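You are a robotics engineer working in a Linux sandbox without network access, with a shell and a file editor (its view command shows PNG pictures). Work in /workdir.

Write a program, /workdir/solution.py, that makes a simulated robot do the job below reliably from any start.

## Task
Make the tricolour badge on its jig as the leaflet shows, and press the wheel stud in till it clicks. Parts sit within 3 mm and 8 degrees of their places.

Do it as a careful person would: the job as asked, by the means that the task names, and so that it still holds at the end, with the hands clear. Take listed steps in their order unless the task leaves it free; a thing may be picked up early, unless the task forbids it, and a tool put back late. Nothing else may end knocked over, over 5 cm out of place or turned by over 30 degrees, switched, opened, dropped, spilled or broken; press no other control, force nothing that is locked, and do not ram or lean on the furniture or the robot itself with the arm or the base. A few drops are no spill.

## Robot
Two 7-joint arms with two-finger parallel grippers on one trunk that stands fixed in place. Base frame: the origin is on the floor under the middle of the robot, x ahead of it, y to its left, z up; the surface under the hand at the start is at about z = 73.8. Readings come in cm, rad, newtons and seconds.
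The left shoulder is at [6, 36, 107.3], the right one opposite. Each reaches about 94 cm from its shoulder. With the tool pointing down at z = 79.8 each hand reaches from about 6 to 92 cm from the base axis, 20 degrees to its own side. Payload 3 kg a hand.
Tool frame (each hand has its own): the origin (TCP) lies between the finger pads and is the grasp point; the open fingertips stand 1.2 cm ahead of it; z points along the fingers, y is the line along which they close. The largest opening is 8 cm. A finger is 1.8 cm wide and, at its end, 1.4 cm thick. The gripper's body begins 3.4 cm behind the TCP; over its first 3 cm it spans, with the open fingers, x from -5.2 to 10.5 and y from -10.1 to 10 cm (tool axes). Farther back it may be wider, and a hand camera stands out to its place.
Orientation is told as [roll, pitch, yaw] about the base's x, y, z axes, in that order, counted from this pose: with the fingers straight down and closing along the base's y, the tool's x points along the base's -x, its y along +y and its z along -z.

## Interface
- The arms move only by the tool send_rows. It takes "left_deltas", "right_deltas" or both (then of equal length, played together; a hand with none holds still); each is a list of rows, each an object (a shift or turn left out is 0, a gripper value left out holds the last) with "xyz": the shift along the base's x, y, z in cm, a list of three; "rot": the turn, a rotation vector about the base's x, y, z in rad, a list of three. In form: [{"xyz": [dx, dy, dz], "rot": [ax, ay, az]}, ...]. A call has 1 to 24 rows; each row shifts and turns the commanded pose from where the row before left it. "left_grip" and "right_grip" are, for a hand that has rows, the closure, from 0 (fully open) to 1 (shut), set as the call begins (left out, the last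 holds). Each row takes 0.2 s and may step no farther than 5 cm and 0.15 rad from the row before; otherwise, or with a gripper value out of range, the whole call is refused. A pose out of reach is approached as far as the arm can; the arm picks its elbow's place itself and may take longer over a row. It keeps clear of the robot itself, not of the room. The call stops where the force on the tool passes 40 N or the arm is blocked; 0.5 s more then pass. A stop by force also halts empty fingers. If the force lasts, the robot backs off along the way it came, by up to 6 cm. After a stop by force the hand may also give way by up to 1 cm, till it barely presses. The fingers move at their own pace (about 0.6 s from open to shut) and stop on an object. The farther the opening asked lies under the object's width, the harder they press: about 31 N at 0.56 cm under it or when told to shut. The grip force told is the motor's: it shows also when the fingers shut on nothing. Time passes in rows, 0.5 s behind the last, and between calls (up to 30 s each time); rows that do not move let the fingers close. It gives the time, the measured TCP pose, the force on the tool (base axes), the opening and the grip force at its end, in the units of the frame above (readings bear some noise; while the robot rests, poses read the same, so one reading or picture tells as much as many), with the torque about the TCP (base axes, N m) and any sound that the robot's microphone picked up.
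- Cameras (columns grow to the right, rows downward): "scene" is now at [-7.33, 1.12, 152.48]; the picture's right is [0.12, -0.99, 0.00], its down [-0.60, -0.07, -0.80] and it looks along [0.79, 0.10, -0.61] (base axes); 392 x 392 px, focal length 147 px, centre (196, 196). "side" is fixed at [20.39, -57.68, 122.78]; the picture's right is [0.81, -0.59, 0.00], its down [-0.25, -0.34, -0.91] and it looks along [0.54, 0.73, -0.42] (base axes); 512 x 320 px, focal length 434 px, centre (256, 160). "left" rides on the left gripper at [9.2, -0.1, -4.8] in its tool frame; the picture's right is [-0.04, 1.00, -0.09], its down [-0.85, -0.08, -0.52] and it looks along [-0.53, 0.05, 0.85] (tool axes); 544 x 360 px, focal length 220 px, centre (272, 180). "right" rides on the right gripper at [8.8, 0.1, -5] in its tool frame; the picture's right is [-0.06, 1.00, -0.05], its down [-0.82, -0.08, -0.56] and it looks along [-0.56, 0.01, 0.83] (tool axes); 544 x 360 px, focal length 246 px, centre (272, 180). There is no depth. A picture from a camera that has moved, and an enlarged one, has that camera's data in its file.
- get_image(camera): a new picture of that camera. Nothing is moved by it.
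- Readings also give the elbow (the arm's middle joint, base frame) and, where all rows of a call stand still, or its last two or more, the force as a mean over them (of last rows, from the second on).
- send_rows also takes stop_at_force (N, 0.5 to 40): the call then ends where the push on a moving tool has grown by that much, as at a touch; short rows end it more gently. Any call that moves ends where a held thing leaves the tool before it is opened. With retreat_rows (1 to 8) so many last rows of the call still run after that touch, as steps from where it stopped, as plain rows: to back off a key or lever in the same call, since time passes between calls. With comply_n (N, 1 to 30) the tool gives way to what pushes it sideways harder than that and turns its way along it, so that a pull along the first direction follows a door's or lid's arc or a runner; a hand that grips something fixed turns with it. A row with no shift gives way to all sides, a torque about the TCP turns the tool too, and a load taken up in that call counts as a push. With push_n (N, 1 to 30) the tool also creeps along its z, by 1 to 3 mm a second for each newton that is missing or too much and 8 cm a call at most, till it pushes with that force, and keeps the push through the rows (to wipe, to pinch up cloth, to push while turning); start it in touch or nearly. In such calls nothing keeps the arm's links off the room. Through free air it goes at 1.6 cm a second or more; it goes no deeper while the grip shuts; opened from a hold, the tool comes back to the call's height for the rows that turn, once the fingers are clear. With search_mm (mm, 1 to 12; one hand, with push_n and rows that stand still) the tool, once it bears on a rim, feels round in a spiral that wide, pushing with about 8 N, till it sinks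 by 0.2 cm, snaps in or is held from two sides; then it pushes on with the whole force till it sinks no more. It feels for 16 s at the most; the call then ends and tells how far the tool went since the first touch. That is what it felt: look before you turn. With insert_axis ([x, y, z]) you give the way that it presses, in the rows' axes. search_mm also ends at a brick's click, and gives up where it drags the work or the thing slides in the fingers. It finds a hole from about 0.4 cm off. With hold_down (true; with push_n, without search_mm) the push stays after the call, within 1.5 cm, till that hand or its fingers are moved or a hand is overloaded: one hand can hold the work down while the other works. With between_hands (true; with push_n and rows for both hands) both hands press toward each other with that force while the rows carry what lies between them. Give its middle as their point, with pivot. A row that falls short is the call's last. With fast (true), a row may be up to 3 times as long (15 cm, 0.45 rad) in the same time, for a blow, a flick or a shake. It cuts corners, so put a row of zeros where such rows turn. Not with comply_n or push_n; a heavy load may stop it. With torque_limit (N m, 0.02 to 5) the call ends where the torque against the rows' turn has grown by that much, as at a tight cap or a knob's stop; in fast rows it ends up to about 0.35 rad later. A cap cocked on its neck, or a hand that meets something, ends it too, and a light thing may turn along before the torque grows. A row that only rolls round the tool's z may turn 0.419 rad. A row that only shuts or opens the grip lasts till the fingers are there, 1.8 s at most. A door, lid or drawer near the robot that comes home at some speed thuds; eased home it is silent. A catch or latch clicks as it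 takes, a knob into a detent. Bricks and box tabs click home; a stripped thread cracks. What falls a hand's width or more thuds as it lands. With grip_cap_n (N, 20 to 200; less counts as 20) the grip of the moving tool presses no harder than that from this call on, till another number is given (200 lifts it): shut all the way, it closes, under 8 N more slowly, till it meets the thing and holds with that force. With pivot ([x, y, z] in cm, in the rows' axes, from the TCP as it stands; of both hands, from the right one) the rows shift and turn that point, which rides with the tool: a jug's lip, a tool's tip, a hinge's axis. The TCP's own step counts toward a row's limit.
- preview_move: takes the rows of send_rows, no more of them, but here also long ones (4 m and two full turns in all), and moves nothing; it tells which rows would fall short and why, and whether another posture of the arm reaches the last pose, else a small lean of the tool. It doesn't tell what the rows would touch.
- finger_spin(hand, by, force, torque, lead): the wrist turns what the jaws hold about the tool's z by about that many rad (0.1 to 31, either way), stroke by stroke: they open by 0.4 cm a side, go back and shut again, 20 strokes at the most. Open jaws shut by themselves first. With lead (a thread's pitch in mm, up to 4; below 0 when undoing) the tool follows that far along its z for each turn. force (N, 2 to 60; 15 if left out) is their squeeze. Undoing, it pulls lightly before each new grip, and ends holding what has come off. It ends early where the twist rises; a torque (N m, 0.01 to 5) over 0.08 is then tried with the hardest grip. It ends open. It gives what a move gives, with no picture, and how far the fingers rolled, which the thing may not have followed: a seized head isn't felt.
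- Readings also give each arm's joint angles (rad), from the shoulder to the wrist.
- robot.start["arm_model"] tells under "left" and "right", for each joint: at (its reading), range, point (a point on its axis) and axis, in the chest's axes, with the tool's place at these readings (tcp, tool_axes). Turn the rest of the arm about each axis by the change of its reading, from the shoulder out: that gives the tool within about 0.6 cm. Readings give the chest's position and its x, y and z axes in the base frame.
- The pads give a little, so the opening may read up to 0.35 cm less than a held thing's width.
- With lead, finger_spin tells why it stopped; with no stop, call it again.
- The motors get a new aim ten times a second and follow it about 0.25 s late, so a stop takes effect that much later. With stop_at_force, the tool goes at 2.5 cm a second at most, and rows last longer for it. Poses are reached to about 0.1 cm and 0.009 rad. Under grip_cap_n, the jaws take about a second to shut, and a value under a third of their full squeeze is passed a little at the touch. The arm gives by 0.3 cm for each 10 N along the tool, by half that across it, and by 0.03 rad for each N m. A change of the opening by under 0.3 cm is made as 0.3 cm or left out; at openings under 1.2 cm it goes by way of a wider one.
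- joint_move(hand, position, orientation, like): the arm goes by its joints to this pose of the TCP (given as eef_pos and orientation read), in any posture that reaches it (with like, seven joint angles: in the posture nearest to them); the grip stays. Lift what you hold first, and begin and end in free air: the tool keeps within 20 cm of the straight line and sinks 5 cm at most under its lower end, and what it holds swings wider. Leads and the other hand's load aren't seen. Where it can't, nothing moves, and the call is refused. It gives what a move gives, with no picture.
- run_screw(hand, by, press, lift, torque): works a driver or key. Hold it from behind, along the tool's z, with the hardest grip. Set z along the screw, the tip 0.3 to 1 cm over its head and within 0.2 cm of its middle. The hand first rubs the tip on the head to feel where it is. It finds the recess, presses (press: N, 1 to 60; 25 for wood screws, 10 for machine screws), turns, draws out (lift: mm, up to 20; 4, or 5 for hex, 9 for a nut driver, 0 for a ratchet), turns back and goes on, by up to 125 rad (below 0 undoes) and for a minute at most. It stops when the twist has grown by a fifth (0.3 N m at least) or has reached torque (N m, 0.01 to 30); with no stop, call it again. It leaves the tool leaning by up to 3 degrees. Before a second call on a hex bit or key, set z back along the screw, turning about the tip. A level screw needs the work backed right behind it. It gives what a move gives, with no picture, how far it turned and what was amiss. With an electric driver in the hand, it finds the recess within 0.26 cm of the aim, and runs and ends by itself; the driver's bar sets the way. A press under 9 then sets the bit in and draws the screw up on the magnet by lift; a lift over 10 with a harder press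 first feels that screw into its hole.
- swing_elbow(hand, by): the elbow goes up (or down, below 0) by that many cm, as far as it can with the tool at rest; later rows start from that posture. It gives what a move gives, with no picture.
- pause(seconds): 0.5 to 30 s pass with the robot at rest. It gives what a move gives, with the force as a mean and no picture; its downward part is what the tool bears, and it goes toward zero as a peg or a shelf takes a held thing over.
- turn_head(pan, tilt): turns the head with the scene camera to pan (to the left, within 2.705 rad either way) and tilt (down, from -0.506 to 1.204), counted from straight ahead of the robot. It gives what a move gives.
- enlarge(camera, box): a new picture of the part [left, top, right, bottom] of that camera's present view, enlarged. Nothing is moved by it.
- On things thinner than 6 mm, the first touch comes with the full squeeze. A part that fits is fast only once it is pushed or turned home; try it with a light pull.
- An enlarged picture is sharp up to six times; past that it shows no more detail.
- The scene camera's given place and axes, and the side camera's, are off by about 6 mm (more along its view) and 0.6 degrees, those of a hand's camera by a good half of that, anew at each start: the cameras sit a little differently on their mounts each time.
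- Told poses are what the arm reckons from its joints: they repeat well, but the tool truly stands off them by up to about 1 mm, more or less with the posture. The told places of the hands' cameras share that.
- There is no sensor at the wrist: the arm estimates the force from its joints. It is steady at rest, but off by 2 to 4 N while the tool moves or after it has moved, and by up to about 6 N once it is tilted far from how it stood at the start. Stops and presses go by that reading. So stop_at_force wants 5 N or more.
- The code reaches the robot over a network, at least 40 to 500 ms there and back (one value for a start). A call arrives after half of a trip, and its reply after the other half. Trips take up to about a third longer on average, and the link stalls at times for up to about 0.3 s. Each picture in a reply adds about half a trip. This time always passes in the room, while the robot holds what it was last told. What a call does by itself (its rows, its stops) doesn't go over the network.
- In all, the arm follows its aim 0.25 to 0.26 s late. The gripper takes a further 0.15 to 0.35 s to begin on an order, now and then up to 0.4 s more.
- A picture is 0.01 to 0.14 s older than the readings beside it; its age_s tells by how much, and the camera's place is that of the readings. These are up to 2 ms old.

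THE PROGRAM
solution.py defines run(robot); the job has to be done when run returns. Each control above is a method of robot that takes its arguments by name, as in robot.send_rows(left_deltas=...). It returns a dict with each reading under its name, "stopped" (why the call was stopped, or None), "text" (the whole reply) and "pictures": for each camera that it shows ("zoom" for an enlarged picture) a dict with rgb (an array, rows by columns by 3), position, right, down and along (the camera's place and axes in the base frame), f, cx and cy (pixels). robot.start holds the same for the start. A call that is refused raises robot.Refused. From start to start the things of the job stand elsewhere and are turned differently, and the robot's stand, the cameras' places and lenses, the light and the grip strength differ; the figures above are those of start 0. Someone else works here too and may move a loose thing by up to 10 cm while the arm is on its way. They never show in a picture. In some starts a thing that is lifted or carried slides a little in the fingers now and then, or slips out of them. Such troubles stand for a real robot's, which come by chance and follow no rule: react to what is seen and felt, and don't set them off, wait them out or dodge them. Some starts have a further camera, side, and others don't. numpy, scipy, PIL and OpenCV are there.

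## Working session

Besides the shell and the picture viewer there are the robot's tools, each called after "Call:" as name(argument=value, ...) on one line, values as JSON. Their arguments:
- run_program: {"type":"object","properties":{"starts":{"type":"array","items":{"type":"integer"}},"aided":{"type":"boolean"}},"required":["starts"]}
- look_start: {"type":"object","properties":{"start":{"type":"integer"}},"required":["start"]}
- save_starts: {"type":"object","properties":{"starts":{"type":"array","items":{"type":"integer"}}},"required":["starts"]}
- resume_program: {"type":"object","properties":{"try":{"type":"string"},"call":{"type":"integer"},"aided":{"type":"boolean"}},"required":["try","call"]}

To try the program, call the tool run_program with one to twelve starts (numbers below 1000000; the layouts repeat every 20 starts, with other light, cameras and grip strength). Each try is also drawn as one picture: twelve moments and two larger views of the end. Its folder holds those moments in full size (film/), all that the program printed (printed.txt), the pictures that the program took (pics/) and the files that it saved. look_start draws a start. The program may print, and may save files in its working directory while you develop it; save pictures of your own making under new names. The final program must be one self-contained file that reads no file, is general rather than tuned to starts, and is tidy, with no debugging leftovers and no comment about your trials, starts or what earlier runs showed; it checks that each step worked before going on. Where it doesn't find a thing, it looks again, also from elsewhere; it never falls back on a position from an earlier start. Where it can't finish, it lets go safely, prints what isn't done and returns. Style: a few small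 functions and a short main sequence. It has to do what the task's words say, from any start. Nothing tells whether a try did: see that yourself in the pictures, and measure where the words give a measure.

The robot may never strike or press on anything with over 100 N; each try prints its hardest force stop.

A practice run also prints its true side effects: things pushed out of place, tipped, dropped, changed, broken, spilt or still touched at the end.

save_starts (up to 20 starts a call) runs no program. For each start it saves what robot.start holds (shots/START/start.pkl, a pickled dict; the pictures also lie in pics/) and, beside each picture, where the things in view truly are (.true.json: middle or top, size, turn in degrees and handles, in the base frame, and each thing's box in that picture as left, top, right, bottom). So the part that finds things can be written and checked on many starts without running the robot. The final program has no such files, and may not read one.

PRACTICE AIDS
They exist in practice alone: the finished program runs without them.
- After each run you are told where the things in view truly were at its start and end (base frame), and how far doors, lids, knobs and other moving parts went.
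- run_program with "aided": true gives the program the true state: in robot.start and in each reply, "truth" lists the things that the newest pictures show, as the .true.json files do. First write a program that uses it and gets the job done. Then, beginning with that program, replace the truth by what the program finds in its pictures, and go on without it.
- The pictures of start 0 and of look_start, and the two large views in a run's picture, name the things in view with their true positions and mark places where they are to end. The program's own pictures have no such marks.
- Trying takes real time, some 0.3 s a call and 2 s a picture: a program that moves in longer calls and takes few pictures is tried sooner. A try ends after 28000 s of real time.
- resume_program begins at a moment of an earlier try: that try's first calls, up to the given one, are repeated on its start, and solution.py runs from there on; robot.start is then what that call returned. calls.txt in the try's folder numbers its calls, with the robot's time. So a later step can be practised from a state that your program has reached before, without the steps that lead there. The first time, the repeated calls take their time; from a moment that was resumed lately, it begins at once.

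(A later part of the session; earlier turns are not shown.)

Call:
run_program(starts=[111,112,113,115,116,117,118,119,120,134,150,128])

```text
start 111: the program ran to its end; ended at 876 s after 480 calls; force stops 0; side effects: none; picture: runs/045_start111/film.png
truly, at the start (base frame, cm): badge back middle [82.8, 26.5, 74.3], turned 174.0 degrees; badge tail middle [65.6, 19.8, 75.1], turned 84.0 degrees; badge tail middle [65.3, 24.6, 75.1], turned -92.0 degrees; badge tail middle [65.2, 29.6, 75.1], turned -107.0 degrees; pleated fan middle [62.4, -8.3, 75.3], turned -69.0 degrees; pleated fan middle [69.2, -8.1, 75.3], turned -63.0 degrees; pleated fan middle [76.0, -8.0, 75.3], turned -89.0 degrees; large rosette middle [57.4, -23.5, 73.9], turned 167.0 degrees; small rosette middle [73.5, -18.6, 74.7], turned -45.0 degrees; wheel stud middle [79.3, -15.2, 75.2], turned -14.0 degrees; rosette board middle [69.4, -12.9, 75.0], turned -89.0 degrees; white t-shirt middle [69.8, -50.6, 77.0], its own corners (two of the hem, then the upper outer ends) [[70.2, -44.4, 73.7], [70.2, -50.8, 73.7], [60.1, -53.9, 73.6], [77.9, -46.3, 73.6]], the middle of its top edge [68.8, -59.6, 73.9], 19% lying open; laundry tray middle [69.2, -50.5, 75.9], turned -94.0 degrees; tail board middle [70.0, 24.7, 74.0], turned -88.0 degrees; badge jig middle [68.4, 5.7, 75.3], turned -94.0 degrees
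truly, at the end (base frame, cm): badge back middle [72.9, 5.4, 76.9], turned -94.0 degrees; badge tail middle [66.3, 8.9, 77.0], turned -108.0 degrees; badge tail middle [65.5, 5.9, 77.0], turned -94.0 degrees; badge tail middle [65.9, 2.8, 77.0], turned -80.0 degrees; pleated fan middle [75.9, 5.2, 77.7], turned -92.0 degrees; pleated fan middle [72.5, 7.5, 77.7], turned 25.0 degrees; pleated fan middle [72.2, 3.4, 77.7], turned 148.0 degrees; large rosette middle [73.6, 5.4, 78.1], turned 148.0 degrees; small rosette middle [73.6, 5.4, 78.8], turned -51.0 degrees; wheel stud middle [73.6, 5.3, 78.6], turned -85.0 degrees; white t-shirt middle [69.8, -50.6, 77.0], its own corners (two of the hem, then the upper outer ends) [[70.2, -44.4, 73.7], [70.2, -50.8, 73.7], [60.1, -53.9, 73.6], [77.9, -46.3, 73.6]], the middle of its top edge [68.8, -59.6, 73.9], 19% lying open; laundry tray middle [69.2, -50.5, 75.9], turned -94.0 degrees
back: the fingers didn't get it
The badge is made and its stud has clicked in.

start 112: the program ran to its end; ended at 588 s after 379 calls; force stops 0; side effects: none; picture: runs/045_start112/film.png
truly, at the start (base frame, cm): badge back middle [73.0, 26.9, 75.4], turned 84.0 degrees; badge tail middle [58.4, 21.1, 75.9], turned 93.0 degrees; badge tail middle [58.5, 16.0, 75.6], turned 63.0 degrees; badge tail middle [58.4, 26.1, 75.9], turned -88.0 degrees; pleated fan middle [55.5, -11.7, 76.1], turned -91.0 degrees; pleated fan middle [62.3, -11.8, 76.1], turned -91.0 degrees; pleated fan middle [69.1, -12.0, 76.1], turned -91.0 degrees; large rosette middle [56.1, -21.3, 75.9], turned 143.0 degrees; small rosette middle [62.2, -24.8, 75.5], turned 109.0 degrees; wheel stud middle [62.8, -18.4, 76.1], turned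 -164.0 degrees; rosette board middle [62.4, -16.6, 75.8], turned -91.0 degrees; white t-shirt middle [63.4, -52.1, 77.8], its own corners (two of the hem, then the upper outer ends) [[63.9, -45.9, 74.5], [63.8, -52.3, 74.5], [53.7, -55.3, 74.5], [71.6, -47.9, 74.5]], the middle of its top edge [62.4, -61.1, 74.7], 19% lying open; laundry tray middle [62.8, -52.0, 76.7], turned -95.0 degrees; tail board middle [62.9, 21.4, 74.9], turned -88.0 degrees; badge jig middle [62.9, 4.2, 76.1], turned -95.0 degrees
truly, at the end (base frame, cm): badge back middle [67.4, 3.8, 77.8], turned -94.0 degrees; badge tail middle [60.7, 7.4, 77.9], turned -110.0 degrees; badge tail middle [59.9, 4.3, 77.9], turned -95.0 degrees; badge tail middle [60.3, 1.3, 77.9], turned -81.0 degrees; pleated fan middle [66.7, 1.7, 78.5], turned 147.0 degrees; pleated fan middle [70.4, 3.5, 78.5], turned -94.0 degrees; pleated fan middle [66.9, 5.9, 78.5], turned 26.0 degrees; large rosette middle [67.9, 3.7, 78.9], turned 138.0 degrees; small rosette middle [68.0, 3.7, 79.6], turned 107.0 degrees; wheel stud middle [68.0, 3.7, 79.4], turned -43.0 degrees; white t-shirt middle [63.4, -52.1, 77.8], its own corners (two of the hem, then the upper outer ends) [[63.9, -45.9, 74.5], [63.8, -52.3, 74.5], [53.7, -55.3, 74.5], [71.6, -47.9, 74.5]], the middle of its top edge [62.4, -61.1, 74.7], 19% lying open; laundry tray middle [62.8, -52.0, 76.7], turned -95.0 degrees; tail board middle [62.9, 21.4, 74.9], turned -88.0 degrees; rosette board middle [62.4, -16.6, 75.8], turned -91.0 degrees
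The badge is made and its stud has clicked in.

start 113: the program ran to its end; ended at 666 s after 444 calls; force stops 0; side effects: none; picture: runs/045_start113/film.png
truly, at the start (base frame, cm): badge back middle [72.6, 35.2, 75.1], turned -167.0 degrees; badge tail middle [63.8, 30.1, 75.7], turned 108.0 degrees; badge tail middle [65.1, 20.9, 75.7], turned -81.0 degrees; badge tail middle [64.8, 25.6, 75.7], turned -69.0 degrees; pleated fan middle [61.6, -6.0, 75.9], turned -91.0 degrees; pleated fan middle [68.4, -6.2, 75.9], turned -75.0 degrees; pleated fan middle [75.1, -6.1, 75.9], turned -20.0 degrees; large rosette middle [58.3, -14.6, 75.4], turned 114.0 degrees; small rosette middle [72.7, -19.1, 75.3], turned -51.0 degrees; wheel stud middle [80.7, -17.8, 74.9], turned 64.0 degrees; rosette board middle [68.5, -11.0, 75.6], turned -91.0 degrees; white t-shirt middle [74.1, -48.3, 77.6], its own corners (two of the hem, then the upper outer ends) [[74.1, -42.1, 74.3], [74.5, -48.4, 74.3], [64.6, -52.1, 74.2], [81.9, -43.5, 74.2]], the middle of its top edge [73.6, -57.3, 74.5], 19% lying open; laundry tray middle [73.5, -48.2, 76.5], turned -91.0 degrees; tail board middle [68.6, 26.3, 74.6], turned -81.0 degrees; badge jig middle [70.1, 8.5, 75.9], turned -87.0 degrees
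truly, at the end (base frame, cm): badge back middle [74.7, 8.7, 77.6], turned -87.0 degrees; badge tail middle [67.6, 11.4, 77.6], turned -101.0 degrees; badge tail middle [67.2, 8.3, 77.6], turned -87.0 degrees; badge tail middle [68.0, 5.3, 77.6], turned -73.0 degrees; pleated fan middle [77.7, 8.8, 78.3], turned -88.0 degrees; pleated fan middle [74.1, 10.8, 78.3], turned 31.0 degrees; pleated fan middle [74.2, 6.6, 78.3], turned 153.0 degrees; large rosette middle [75.3, 8.7, 78.7], turned 119.0 degrees; small rosette middle [75.4, 8.7, 79.4], turned -83.0 degrees; wheel stud middle [75.3, 8.7, 79.2], turned 70.0 degrees; white t-shirt middle [74.1, -48.3, 77.6], its own corners (two of the hem, then the upper outer ends) [[74.1, -42.1, 74.3], [74.5, -48.4, 74.3], [64.6, -52.1, 74.2], [81.9, -43.5, 74.2]], the middle of its top edge [73.6, -57.3, 74.5], 19% lying open; tail board middle [68.6, 26.3, 74.6], turned -81.0 degrees; laundry tray middle [73.5, -48.2, 76.5], turned -91.0 degrees
wheel stud: it isn't where it was
The badge is made and its stud has clicked in.

start 115: the program ran to its end; ended at 629 s after 387 calls; force stops 0; side effects: none; picture: runs/045_start115/film.png
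truly, at the start (base frame, cm): badge back middle [83.1, 20.4, 74.1], turned 154.0 degrees; badge tail middle [66.3, 27.3, 75.3], turned 70.0 degrees; badge tail middle [64.2, 22.3, 75.3], turned -104.0 degrees; badge tail middle [68.5, 31.7, 75.3], turned -108.0 degrees; pleated fan middle [64.6, -11.5, 75.5], turned -96.0 degrees; pleated fan middle [71.4, -12.2, 75.5], turned -96.0 degrees; pleated fan middle [78.2, -12.9, 75.5], turned -83.0 degrees; large rosette middle [64.3, -21.1, 75.3], turned -170.0 degrees; small rosette middle [74.4, -15.9, 74.9], turned 124.0 degrees; wheel stud middle [62.3, -24.7, 74.6], turned 180.0 degrees; tail board middle [70.4, 25.2, 74.3], turned -113.0 degrees; badge jig middle [72.1, 3.7, 75.5], turned -96.0 degrees; rosette board middle [71.0, -17.0, 75.2], turned -97.0 degrees
truly, at the end (base frame, cm): badge back middle [76.6, 3.1, 77.2], turned -96.0 degrees; badge tail middle [70.0, 6.9, 77.3], turned -111.0 degrees; badge tail middle [69.1, 3.9, 77.3], turned -97.0 degrees; badge tail middle [69.5, 0.9, 77.3], turned -83.0 degrees; pleated fan middle [79.6, 2.8, 77.9], turned -96.0 degrees; pleated fan middle [75.9, 1.1, 77.9], turned 145.0 degrees; pleated fan middle [76.3, 5.2, 77.9], turned 24.0 degrees; large rosette middle [77.2, 3.0, 78.3], turned -173.0 degrees; small rosette middle [77.2, 3.0, 79.0], turned 110.0 degrees; wheel stud middle [77.2, 3.1, 78.8], turned -107.0 degrees; white t-shirt middle [74.1, -50.9, 77.2], its own corners (two of the hem, then the upper outer ends) [[74.2, -44.7, 73.9], [74.5, -51.0, 73.9], [64.6, -54.6, 73.9], [82.0, -46.2, 73.9]], the middle of its top edge [73.5, -59.9, 74.1], 19% lying open
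The badge is made and its stud has clicked in.

start 116: the program ran to its end; ended at 694 s after 379 calls; force stops 0; side effects: none; picture: runs/045_start116/film.png
truly, at the start (base frame, cm): badge back middle [64.8, 25.8, 76.6], turned 153.0 degrees; badge tail middle [53.3, 21.2, 76.9], turned -107.0 degrees; badge tail middle [53.0, 17.0, 76.9], turned -88.0 degrees; badge tail middle [53.5, 26.1, 76.9], turned 82.0 degrees; pleated fan middle [52.9, -13.2, 77.1], turned -94.0 degrees; pleated fan middle [59.6, -13.6, 77.1], turned -96.0 degrees; pleated fan middle [66.4, -14.1, 77.1], turned -94.0 degrees; large rosette middle [53.0, -22.8, 76.9], turned -92.0 degrees; small rosette middle [60.6, -23.3, 76.9], turned -94.0 degrees; wheel stud middle [71.7, -21.5, 75.8], turned -94.0 degrees; rosette board middle [59.5, -18.4, 76.8], turned -94.0 degrees; tail board middle [57.7, 21.1, 75.8], turned -96.0 degrees; badge jig middle [62.7, 1.5, 77.1], turned -94.0 degrees; badge leaflet middle [85.8, 7.6, 88.2], turned -91.0 degrees; white t-shirt middle [67.5, -54.5, 78.8], its own corners (two of the hem, then the upper outer ends) [[67.2, -48.3, 75.5], [67.9, -54.6, 75.5], [58.2, -58.8, 75.5], [75.1, -49.4, 75.5]], the middle of its top edge [67.4, -63.6, 75.7], 19% lying open; laundry tray middle [66.9, -54.4, 77.7], turned -88.0 degrees
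truly, at the end (base frame, cm): badge back middle [67.3, 1.2, 78.8], turned -94.0 degrees; badge tail middle [60.6, 4.6, 78.8], turned -107.0 degrees; badge tail middle [59.7, 1.6, 78.8], turned -93.0 degrees; badge tail middle [60.2, -1.4, 78.8], turned -80.0 degrees; pleated fan middle [70.4, 1.0, 79.5], turned -96.0 degrees; pleated fan middle [66.9, 3.3, 79.5], turned 26.0 degrees; pleated fan middle [66.6, -0.8, 79.5], turned 146.0 degrees; large rosette middle [68.0, 1.2, 79.9], turned -97.0 degrees; small rosette middle [68.0, 1.2, 80.6], turned -88.0 degrees; wheel stud middle [67.9, 1.1, 80.4], turned -107.0 degrees; tail board middle [57.7, 21.1, 75.8], turned -96.0 degrees; white t-shirt middle [67.5, -54.5, 78.8], its own corners (two of the hem, then the upper outer ends) [[67.2, -48.3, 75.5], [67.9, -54.6, 75.5], [58.2, -58.8, 75.5], [75.1, -49.4, 75.5]], the middle of its top edge [67.4, -63.6, 75.7], 19% lying open; flag middle [66.7, 54.7, 76.8], its own corners [[64.1, 47.1, 75.4], [60.7, 56.6, 75.0], [61.0, 63.1, 75.0], [76.4, 51.7, 75.1]], 36% lying open; rosette board middle [59.6, -18.4, 76.8], turned -94.0 degrees; laundry tray middle [66.9, -54.4, 77.7], turned -88.0 degrees
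small rosette: stopped in row 12 (right hand): the held thing left the tool; the commanded pose is now the measured one
The badge is made and its stud has clicked in.

start 117: the program ran to its end; ended at 571 s after 353 calls; force stops 0; side effects: none; picture: runs/045_start117/film.png
truly, at the start (base frame, cm): badge back middle [79.0, 23.7, 75.6], turned -137.0 degrees; badge tail middle [60.1, 21.2, 76.5], turned -85.0 degrees; badge tail middle [60.7, 26.1, 76.5], turned -94.0 degrees; badge tail middle [62.5, 30.7, 76.5], turned -121.0 degrees; pleated fan middle [57.7, -6.5, 76.7], turned -108.0 degrees; pleated fan middle [64.2, -8.6, 76.7], turned -108.0 degrees; pleated fan middle [70.7, -10.7, 76.7], turned -108.0 degrees; large rosette middle [52.9, -21.0, 75.7], turned -60.0 degrees; small rosette middle [60.3, -19.7, 76.2], turned -67.0 degrees; wheel stud middle [70.1, -23.3, 76.7], turned 98.0 degrees; rosette board middle [62.9, -13.2, 76.4], turned -108.0 degrees; tail board middle [65.3, 25.1, 75.5], turned -105.0 degrees; badge jig middle [68.7, 6.5, 76.7], turned -98.0 degrees; white t-shirt middle [65.8, -49.6, 78.4], its own corners (two of the hem, then the upper outer ends) [[66.3, -43.4, 75.1], [66.1, -49.7, 75.1], [56.0, -52.6, 75.1], [74.0, -45.4, 75.1]], the middle of its top edge [64.6, -58.5, 75.3], 19% lying open; laundry tray middle [65.2, -49.4, 77.3], turned -95.0 degrees
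truly, at the end (base frame, cm): badge back middle [73.2, 5.8, 78.4], turned -98.0 degrees; badge tail middle [66.8, 9.9, 78.5], turned -113.0 degrees; badge tail middle [65.7, 7.0, 78.5], turned -99.0 degrees; badge tail middle [65.9, 3.8, 78.5], turned -85.0 degrees; pleated fan middle [73.0, 8.0, 79.1], turned 23.0 degrees; pleated fan middle [76.3, 5.4, 79.1], turned -96.0 degrees; pleated fan middle [72.4, 3.8, 79.1], turned 143.0 degrees; large rosette middle [73.8, 5.7, 79.5], turned -61.0 degrees; small rosette middle [73.9, 5.7, 80.2], turned -66.0 degrees; wheel stud middle [73.9, 5.7, 80.0], turned -170.0 degrees; white t-shirt middle [65.8, -49.6, 78.4], its own corners (two of the hem, then the upper outer ends) [[66.3, -43.4, 75.1], [66.1, -49.7, 75.1], [56.0, -52.6, 75.1], [74.0, -45.4, 75.1]], the middle of its top edge [64.6, -58.5, 75.3], 19% lying open; laundry tray middle [65.2, -49.4, 77.3], turned -95.0 degrees; tail board middle [65.3, 25.1, 75.5], turned -105.0 degrees
The badge is made and its stud has clicked in.

start 118: the program ran to its end; ended at 569 s after 348 calls; force stops 0; side effects: none; picture: runs/045_start118/film.png
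truly, at the start (base frame, cm): badge back middle [65.5, 25.8, 76.1], turned 22.0 degrees; badge tail middle [55.6, 14.4, 76.1], turned -80.0 degrees; badge tail middle [53.3, 24.0, 76.1], turned 87.0 degrees; badge tail middle [55.1, 19.6, 76.1], turned -81.0 degrees; pleated fan middle [53.8, -12.8, 76.3], turned -92.0 degrees; pleated fan middle [60.6, -13.0, 76.3], turned -92.0 degrees; pleated fan middle [67.4, -13.2, 76.3], turned -92.0 degrees; large rosette middle [48.9, -23.1, 75.3], turned -94.0 degrees; small rosette middle [56.6, -21.2, 75.8], turned 59.0 degrees; wheel stud middle [53.7, -28.9, 74.9], turned 56.0 degrees; tail board middle [58.8, 20.6, 75.0], turned -76.0 degrees; rosette board middle [60.7, -17.8, 76.0], turned -92.0 degrees; badge jig middle [59.5, 0.8, 76.3], turned -89.0 degrees; badge leaflet middle [85.3, -6.1, 87.4], turned -85.0 degrees; flag middle [66.5, 54.1, 76.0], its own corners [[63.8, 46.4, 74.6], [60.5, 56.0, 74.2], [60.8, 62.6, 74.2], [76.1, 51.0, 74.3]], 36% lying open; white t-shirt middle [66.0, -55.2, 78.0], its own corners (two of the hem, then the upper outer ends) [[65.8, -49.0, 74.7], [66.4, -55.3, 74.7], [56.7, -59.3, 74.6], [73.7, -50.1, 74.6]], the middle of its top edge [65.9, -64.3, 74.9], 19% lying open
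truly, at the end (base frame, cm): badge back middle [64.1, 0.9, 77.9], turned -89.0 degrees; badge tail middle [57.1, 3.7, 78.0], turned -103.0 degrees; badge tail middle [56.5, 0.7, 78.0], turned -89.0 degrees; badge tail middle [57.2, -2.4, 78.0], turned -74.0 degrees; pleated fan middle [63.5, 3.0, 78.7], turned 30.0 degrees; pleated fan middle [67.1, 1.0, 78.7], turned -88.0 degrees; pleated fan middle [63.5, -1.2, 78.7], turned 150.0 degrees; large rosette middle [64.7, 0.9, 79.1], turned -94.0 degrees; small rosette middle [64.7, 0.9, 79.8], turned 55.0 degrees; wheel stud middle [64.7, 0.9, 79.6], turned 159.0 degrees; white t-shirt middle [66.0, -55.2, 78.0], its own corners (two of the hem, then the upper outer ends) [[65.8, -49.0, 74.7], [66.4, -55.3, 74.7], [56.7, -59.3, 74.6], [73.7, -50.1, 74.6]], the middle of its top edge [65.9, -64.3, 74.9], 19% lying open; tail board middle [58.8, 20.6, 75.0], turned -76.0 degrees; flag middle [66.5, 54.1, 76.0], its own corners [[63.8, 46.4, 74.6], [60.5, 56.0, 74.2], [60.8, 62.6, 74.2], [76.1, 51.0, 74.3]], 36% lying open; laundry tray middle [65.4, -55.1, 76.9], turned -89.0 degrees; rosette board middle [60.6, -17.9, 76.0], turned -92.0 degrees
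The badge is made and its stud has clicked in.

start 119: the program ran to its end; ended at 1512 s after 900 calls; force stops 3, the hardest at 42 N; side effects: none; picture: runs/045_start119/film.png
truly, at the start (base frame, cm): badge back middle [76.2, 16.6, 75.2], turned -111.0 degrees; badge tail middle [65.1, 10.6, 75.5], turned -99.0 degrees; badge tail middle [64.1, 5.9, 75.5], turned 64.0 degrees; badge tail middle [64.9, 15.4, 75.5], turned -98.0 degrees; pleated fan middle [61.1, -25.2, 75.7], turned -80.0 degrees; pleated fan middle [67.8, -24.0, 75.7], turned -67.0 degrees; pleated fan middle [74.3, -22.6, 75.7], turned -25.0 degrees; large rosette middle [57.7, -32.0, 74.9], turned -151.0 degrees; small rosette middle [67.0, -35.3, 75.1], turned 35.0 degrees; wheel stud middle [77.1, -30.2, 75.7], turned 8.0 degrees; tail board middle [69.1, 10.2, 74.5], turned -97.0 degrees; badge jig middle [70.5, -7.8, 75.7], turned -93.0 degrees; rosette board middle [68.8, -28.7, 75.4], turned -80.0 degrees
truly, at the end (base frame, cm): badge back middle [75.3, -7.9, 77.4], turned -93.0 degrees; badge tail middle [68.7, -4.5, 77.5], turned -107.0 degrees; badge tail middle [67.9, -7.5, 77.5], turned -93.0 degrees; badge tail middle [68.4, -10.6, 77.5], turned -79.0 degrees; pleated fan middle [74.7, -9.9, 78.1], turned 149.0 degrees; pleated fan middle [78.4, -8.0, 78.1], turned -93.0 degrees; pleated fan middle [74.9, -5.8, 78.1], turned 28.0 degrees; large rosette middle [76.0, -7.9, 78.6], turned -147.0 degrees; small rosette middle [76.0, -7.9, 79.3], turned 33.0 degrees; wheel stud middle [76.0, -7.9, 79.0], turned -58.0 degrees; rosette board middle [69.0, -28.7, 75.4], turned -80.0 degrees
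wheel stud: stopped in row 3 (right hand): the force on the tool passed its limit at 40 N (the readings are from after the stop); the commanded pose is now the measured one
wheel stud: stopped in row 3 (right hand): the force on the tool passed its limit at 40 N (the readings are from after the stop); the commanded pose is now the measured one
wheel stud: stopped in row 3 (right hand): the force on the tool passed its limit at 42 N (the readings are from after the stop); the commanded pose is now the measured one
Not done: the wheel stud isn't in its place.

start 120: the program ran to its end; ended at 858 s after 547 calls; force stops 0; side effects: none; picture: runs/045_start120/film.png
truly, at the start (base frame, cm): badge back middle [79.6, 25.0, 75.9], turned -149.0 degrees; badge tail middle [66.9, 29.0, 75.8], turned -111.0 degrees; badge tail middle [66.0, 24.6, 75.8], turned -99.0 degrees; badge tail middle [68.0, 34.0, 75.8], turned -100.0 degrees; pleated fan middle [66.0, -5.9, 76.0], turned -81.0 degrees; pleated fan middle [72.7, -4.9, 76.0], turned -81.0 degrees; pleated fan middle [79.4, -3.8, 76.0], turned -81.0 degrees; large rosette middle [65.4, -20.0, 75.4], turned 54.0 degrees; small rosette middle [78.7, -12.2, 75.4], turned -122.0 degrees; wheel stud middle [85.5, -17.9, 75.1], turned -17.0 degrees; tail board middle [71.0, 28.7, 74.8], turned -99.0 degrees; rosette board middle [73.6, -9.6, 75.7], turned -81.0 degrees; badge jig middle [71.7, 9.8, 76.0], turned -90.0 degrees; white t-shirt middle [81.9, -46.6, 77.7], its own corners (two of the hem, then the upper outer ends) [[81.3, -40.4, 74.4], [82.3, -46.7, 74.4], [72.8, -51.4, 74.4], [89.2, -41.1, 74.4]], the middle of its top edge [82.3, -55.7, 74.6], 19% lying open; flag middle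 [75.2, 62.4, 75.7], its own corners [[73.1, 54.7, 74.3], [69.1, 64.0, 74.0], [69.0, 70.5, 74.0], [85.0, 60.0, 74.0]], 36% lying open; laundry tray middle [81.3, -46.6, 76.6], turned -85.0 degrees
truly, at the end (base frame, cm): badge back middle [76.3, 9.8, 77.7], turned -90.0 degrees; badge tail middle [69.3, 12.8, 77.8], turned -104.0 degrees; badge tail middle [68.7, 9.8, 77.8], turned -90.0 degrees; badge tail middle [69.4, 6.7, 77.8], turned -76.0 degrees; pleated fan middle [75.8, 7.7, 78.4], turned 151.0 degrees; pleated fan middle [79.4, 9.9, 78.4], turned -87.0 degrees; pleated fan middle [75.7, 11.9, 78.4], turned 28.0 degrees; large rosette middle [77.0, 9.8, 78.8], turned 51.0 degrees; small rosette middle [77.0, 9.8, 79.5], turned -117.0 degrees; wheel stud middle [76.9, 9.8, 79.3], turned -118.0 degrees; tail board middle [71.0, 28.7, 74.8], turned -99.0 degrees
green tail: stopped in row 12 (left hand): the held thing left the tool; the commanded pose is now the measured one
green tail: it isn't where it was
green tail: it isn't where it was
green tail: it isn't where it was
green tail: it isn't where it was
green tail: it isn't where it was
green tail: it isn't where it was
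The badge is made and its stud has clicked in.

start 134: the program ran to its end; ended at 718 s after 413 calls; force stops 0; side effects: none; picture: runs/045_start134/film.png
truly, at the start (base frame, cm): badge back middle [74.0, 10.6, 76.2], turned 91.0 degrees; badge tail middle [60.8, 12.7, 76.5], turned 71.0 degrees; badge tail middle [62.1, 22.0, 76.5], turned -115.0 degrees; badge tail middle [62.1, 17.0, 76.5], turned -99.0 degrees; pleated fan middle [58.0, -20.4, 76.7], turned -73.0 degrees; pleated fan middle [64.5, -18.3, 76.7], turned -73.0 degrees; pleated fan middle [71.0, -16.3, 76.7], turned -73.0 degrees; large rosette middle [55.4, -27.5, 75.8], turned 68.0 degrees; small rosette middle [69.6, -29.3, 76.2], turned 158.0 degrees; wheel stud middle [53.7, -20.4, 76.7], turned -162.0 degrees; tail board middle [65.9, 17.0, 75.5], turned -94.0 degrees; rosette board middle [66.1, -22.9, 76.4], turned -73.0 degrees; badge jig middle [66.9, -1.0, 76.7], turned -91.0 degrees; white t-shirt middle [71.4, -57.2, 78.4], its own corners (two of the hem, then the upper outer ends) [[71.4, -51.0, 75.1], [71.8, -57.3, 75.1], [61.9, -61.0, 75.1], [79.2, -52.4, 75.1]], the middle of its top edge [71.0, -66.3, 75.3], 19% lying open; flag middle [75.7, 52.0, 76.4], its own corners [[72.7, 44.4, 75.0], [69.8, 54.1, 74.6], [70.3, 60.6, 74.6], [85.2, 48.5, 74.7]], 36% lying open; badge leaflet middle [92.1, -5.4, 87.8], turned -88.0 degrees
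truly, at the end (base frame, cm): badge back middle [71.5, -1.2, 78.4], turned -90.0 degrees; badge tail middle [64.6, 2.0, 78.5], turned -105.0 degrees; badge tail middle [63.9, -1.0, 78.5], turned -91.0 degrees; badge tail middle [64.5, -4.1, 78.5], turned -77.0 degrees; pleated fan middle [71.0, 0.9, 79.1], turned 29.0 degrees; pleated fan middle [70.9, -3.2, 79.1], turned 150.0 degrees; pleated fan middle [74.5, -1.1, 79.1], turned -90.0 degrees; large rosette middle [72.2, -1.2, 79.5], turned 64.0 degrees; small rosette middle [72.2, -1.1, 80.2], turned 160.0 degrees; wheel stud middle [72.1, -1.2, 80.0], turned -124.0 degrees; rosette board middle [66.1, -22.8, 76.4], turned -73.0 degrees; white t-shirt middle [71.4, -57.2, 78.4], its own corners (two of the hem, then the upper outer ends) [[71.4, -51.0, 75.1], [71.8, -57.3, 75.1], [61.9, -61.0, 75.1], [79.2, -52.4, 75.1]], the middle of its top edge [71.0, -66.3, 75.3], 19% lying open; laundry tray middle [70.8, -57.1, 77.3], turned -91.0 degrees
wheel stud: it isn't where it was
The badge is made and its stud has clicked in.

start 150: the program ran to its end; ended at 977 s after 503 calls; force stops 0; side effects: none; picture: runs/045_start150/film.png
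truly, at the start (base frame, cm): badge back middle [79.0, 28.3, 75.5], turned -103.0 degrees; badge tail middle [62.9, 20.6, 76.0], turned -82.0 degrees; badge tail middle [62.4, 29.6, 75.7], turned -65.0 degrees; badge tail middle [62.6, 25.6, 76.0], turned 110.0 degrees; pleated fan middle [61.8, -6.6, 76.2], turned -94.0 degrees; pleated fan middle [68.6, -7.0, 76.2], turned -94.0 degrees; pleated fan middle [75.3, -7.2, 76.2], turned -47.0 degrees; large rosette middle [58.2, -18.8, 75.6], turned 17.0 degrees; small rosette middle [66.9, -14.4, 75.6], turned 177.0 degrees; wheel stud middle [78.1, -20.7, 76.1], turned 32.0 degrees; tail board middle [67.0, 25.7, 74.9], turned -85.0 degrees; badge jig middle [68.1, 8.7, 76.2], turned -88.0 degrees; flag middle [74.3, 62.1, 75.9], its own corners [[71.7, 54.4, 74.5], [68.3, 63.9, 74.1], [68.6, 70.5, 74.1], [84.0, 59.1, 74.2]], 36% lying open; rosette board middle [68.4, -11.8, 75.9], turned -94.0 degrees
truly, at the end (base frame, cm): badge back middle [72.7, 9.2, 77.9], turned -87.0 degrees; badge tail middle [65.7, 11.7, 77.9], turned -100.0 degrees; badge tail middle [65.2, 8.7, 77.9], turned -86.0 degrees; badge tail middle [65.9, 6.0, 78.2], turned -77.0 degrees; pleated fan middle [75.7, 9.4, 78.6], turned -88.0 degrees; pleated fan middle [72.0, 4.8, 77.8], turned 158.0 degrees; pleated fan middle [72.0, 11.2, 78.6], turned 34.0 degrees; large rosette middle [73.3, 9.2, 79.0], turned -21.0 degrees; small rosette middle [73.3, 9.2, 79.7], turned 170.0 degrees; wheel stud middle [73.3, 9.2, 79.5], turned -85.0 degrees; tail board middle [67.0, 25.4, 74.9], turned -85.0 degrees; white t-shirt middle [75.4, -47.2, 77.9], its own corners (two of the hem, then the upper outer ends) [[75.1, -41.0, 74.6], [75.8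, -47.3, 74.6], [66.1, -51.4, 74.5], [83.0, -42.0, 74.5]], the middle of its top edge [75.4, -56.2, 74.8], 19% lying open
white tail: it isn't where it was
large rosette: stopped in row 16 (left hand): the held thing left the tool; the commanded pose is now the measured one
large rosette: the fingers didn't get it
The badge is made and its stud has clicked in.

start 128: the program ran to its end; ended at 658 s after 426 calls; force stops 0; side effects: none; picture: runs/045_start128/film.png
truly, at the start (base frame, cm): badge back middle [83.3, 22.0, 74.6], turned 93.0 degrees; badge tail middle [63.9, 27.1, 75.8], turned -102.0 degrees; badge tail middle [65.8, 36.2, 75.8], turned -106.0 degrees; badge tail middle [65.2, 31.3, 75.8], turned -98.0 degrees; pleated fan middle [65.6, -5.4, 76.0], turned -105.0 degrees; pleated fan middle [72.1, -7.1, 76.0], turned -105.0 degrees; pleated fan middle [78.7, -8.9, 76.0], turned -105.0 degrees; large rosette middle [61.0, -12.4, 75.5], turned -110.0 degrees; small rosette middle [72.1, -19.1, 75.5], turned -37.0 degrees; wheel stud middle [86.5, -6.6, 74.7], turned -110.0 degrees; tail board middle [69.0, 30.3, 74.8], turned -104.0 degrees; rosette board middle [71.1, -11.8, 75.7], turned -105.0 degrees; white t-shirt middle [77.7, -45.4, 77.8], its own corners (two of the hem, then the upper outer ends) [[77.4, -39.2, 74.4], [78.1, -45.5, 74.4], [68.4, -49.7, 74.4], [85.2, -40.2, 74.4]], the middle of its top edge [77.7, -54.5, 74.6], 19% lying open; badge jig middle [73.4, 10.1, 76.0], turned -105.0 degrees; laundry tray middle [77.1, -45.3, 76.6], turned -88.0 degrees
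truly, at the end (base frame, cm): badge back middle [77.8, 8.8, 77.7], turned -105.0 degrees; badge tail middle [72.0, 13.6, 77.8], turned -120.0 degrees; badge tail middle [70.6, 10.8, 77.8], turned -106.0 degrees; badge tail middle [70.4, 7.7, 77.8], turned -92.0 degrees; pleated fan middle [80.7, 8.0, 78.4], turned -106.0 degrees; pleated fan middle [76.7, 6.9, 78.4], turned 134.0 degrees; pleated fan middle [77.8, 10.9, 78.4], turned 14.0 degrees; large rosette middle [78.5, 8.6, 78.9], turned -112.0 degrees; small rosette middle [78.5, 8.6, 79.6], turned -4.0 degrees; wheel stud middle [78.4, 8.6, 79.3], turned -86.0 degrees; tail board middle [69.0, 30.3, 74.8], turned -104.0 degrees; white t-shirt middle [77.7, -45.4, 77.8], its own corners (two of the hem, then the upper outer ends) [[77.4, -39.2, 74.4], [78.1, -45.5, 74.4], [68.4, -49.7, 74.4], [85.2, -40.2, 74.4]], the middle of its top edge [77.7, -54.5, 74.6], 19% lying open
The badge is made and its stud has clicked in.
```

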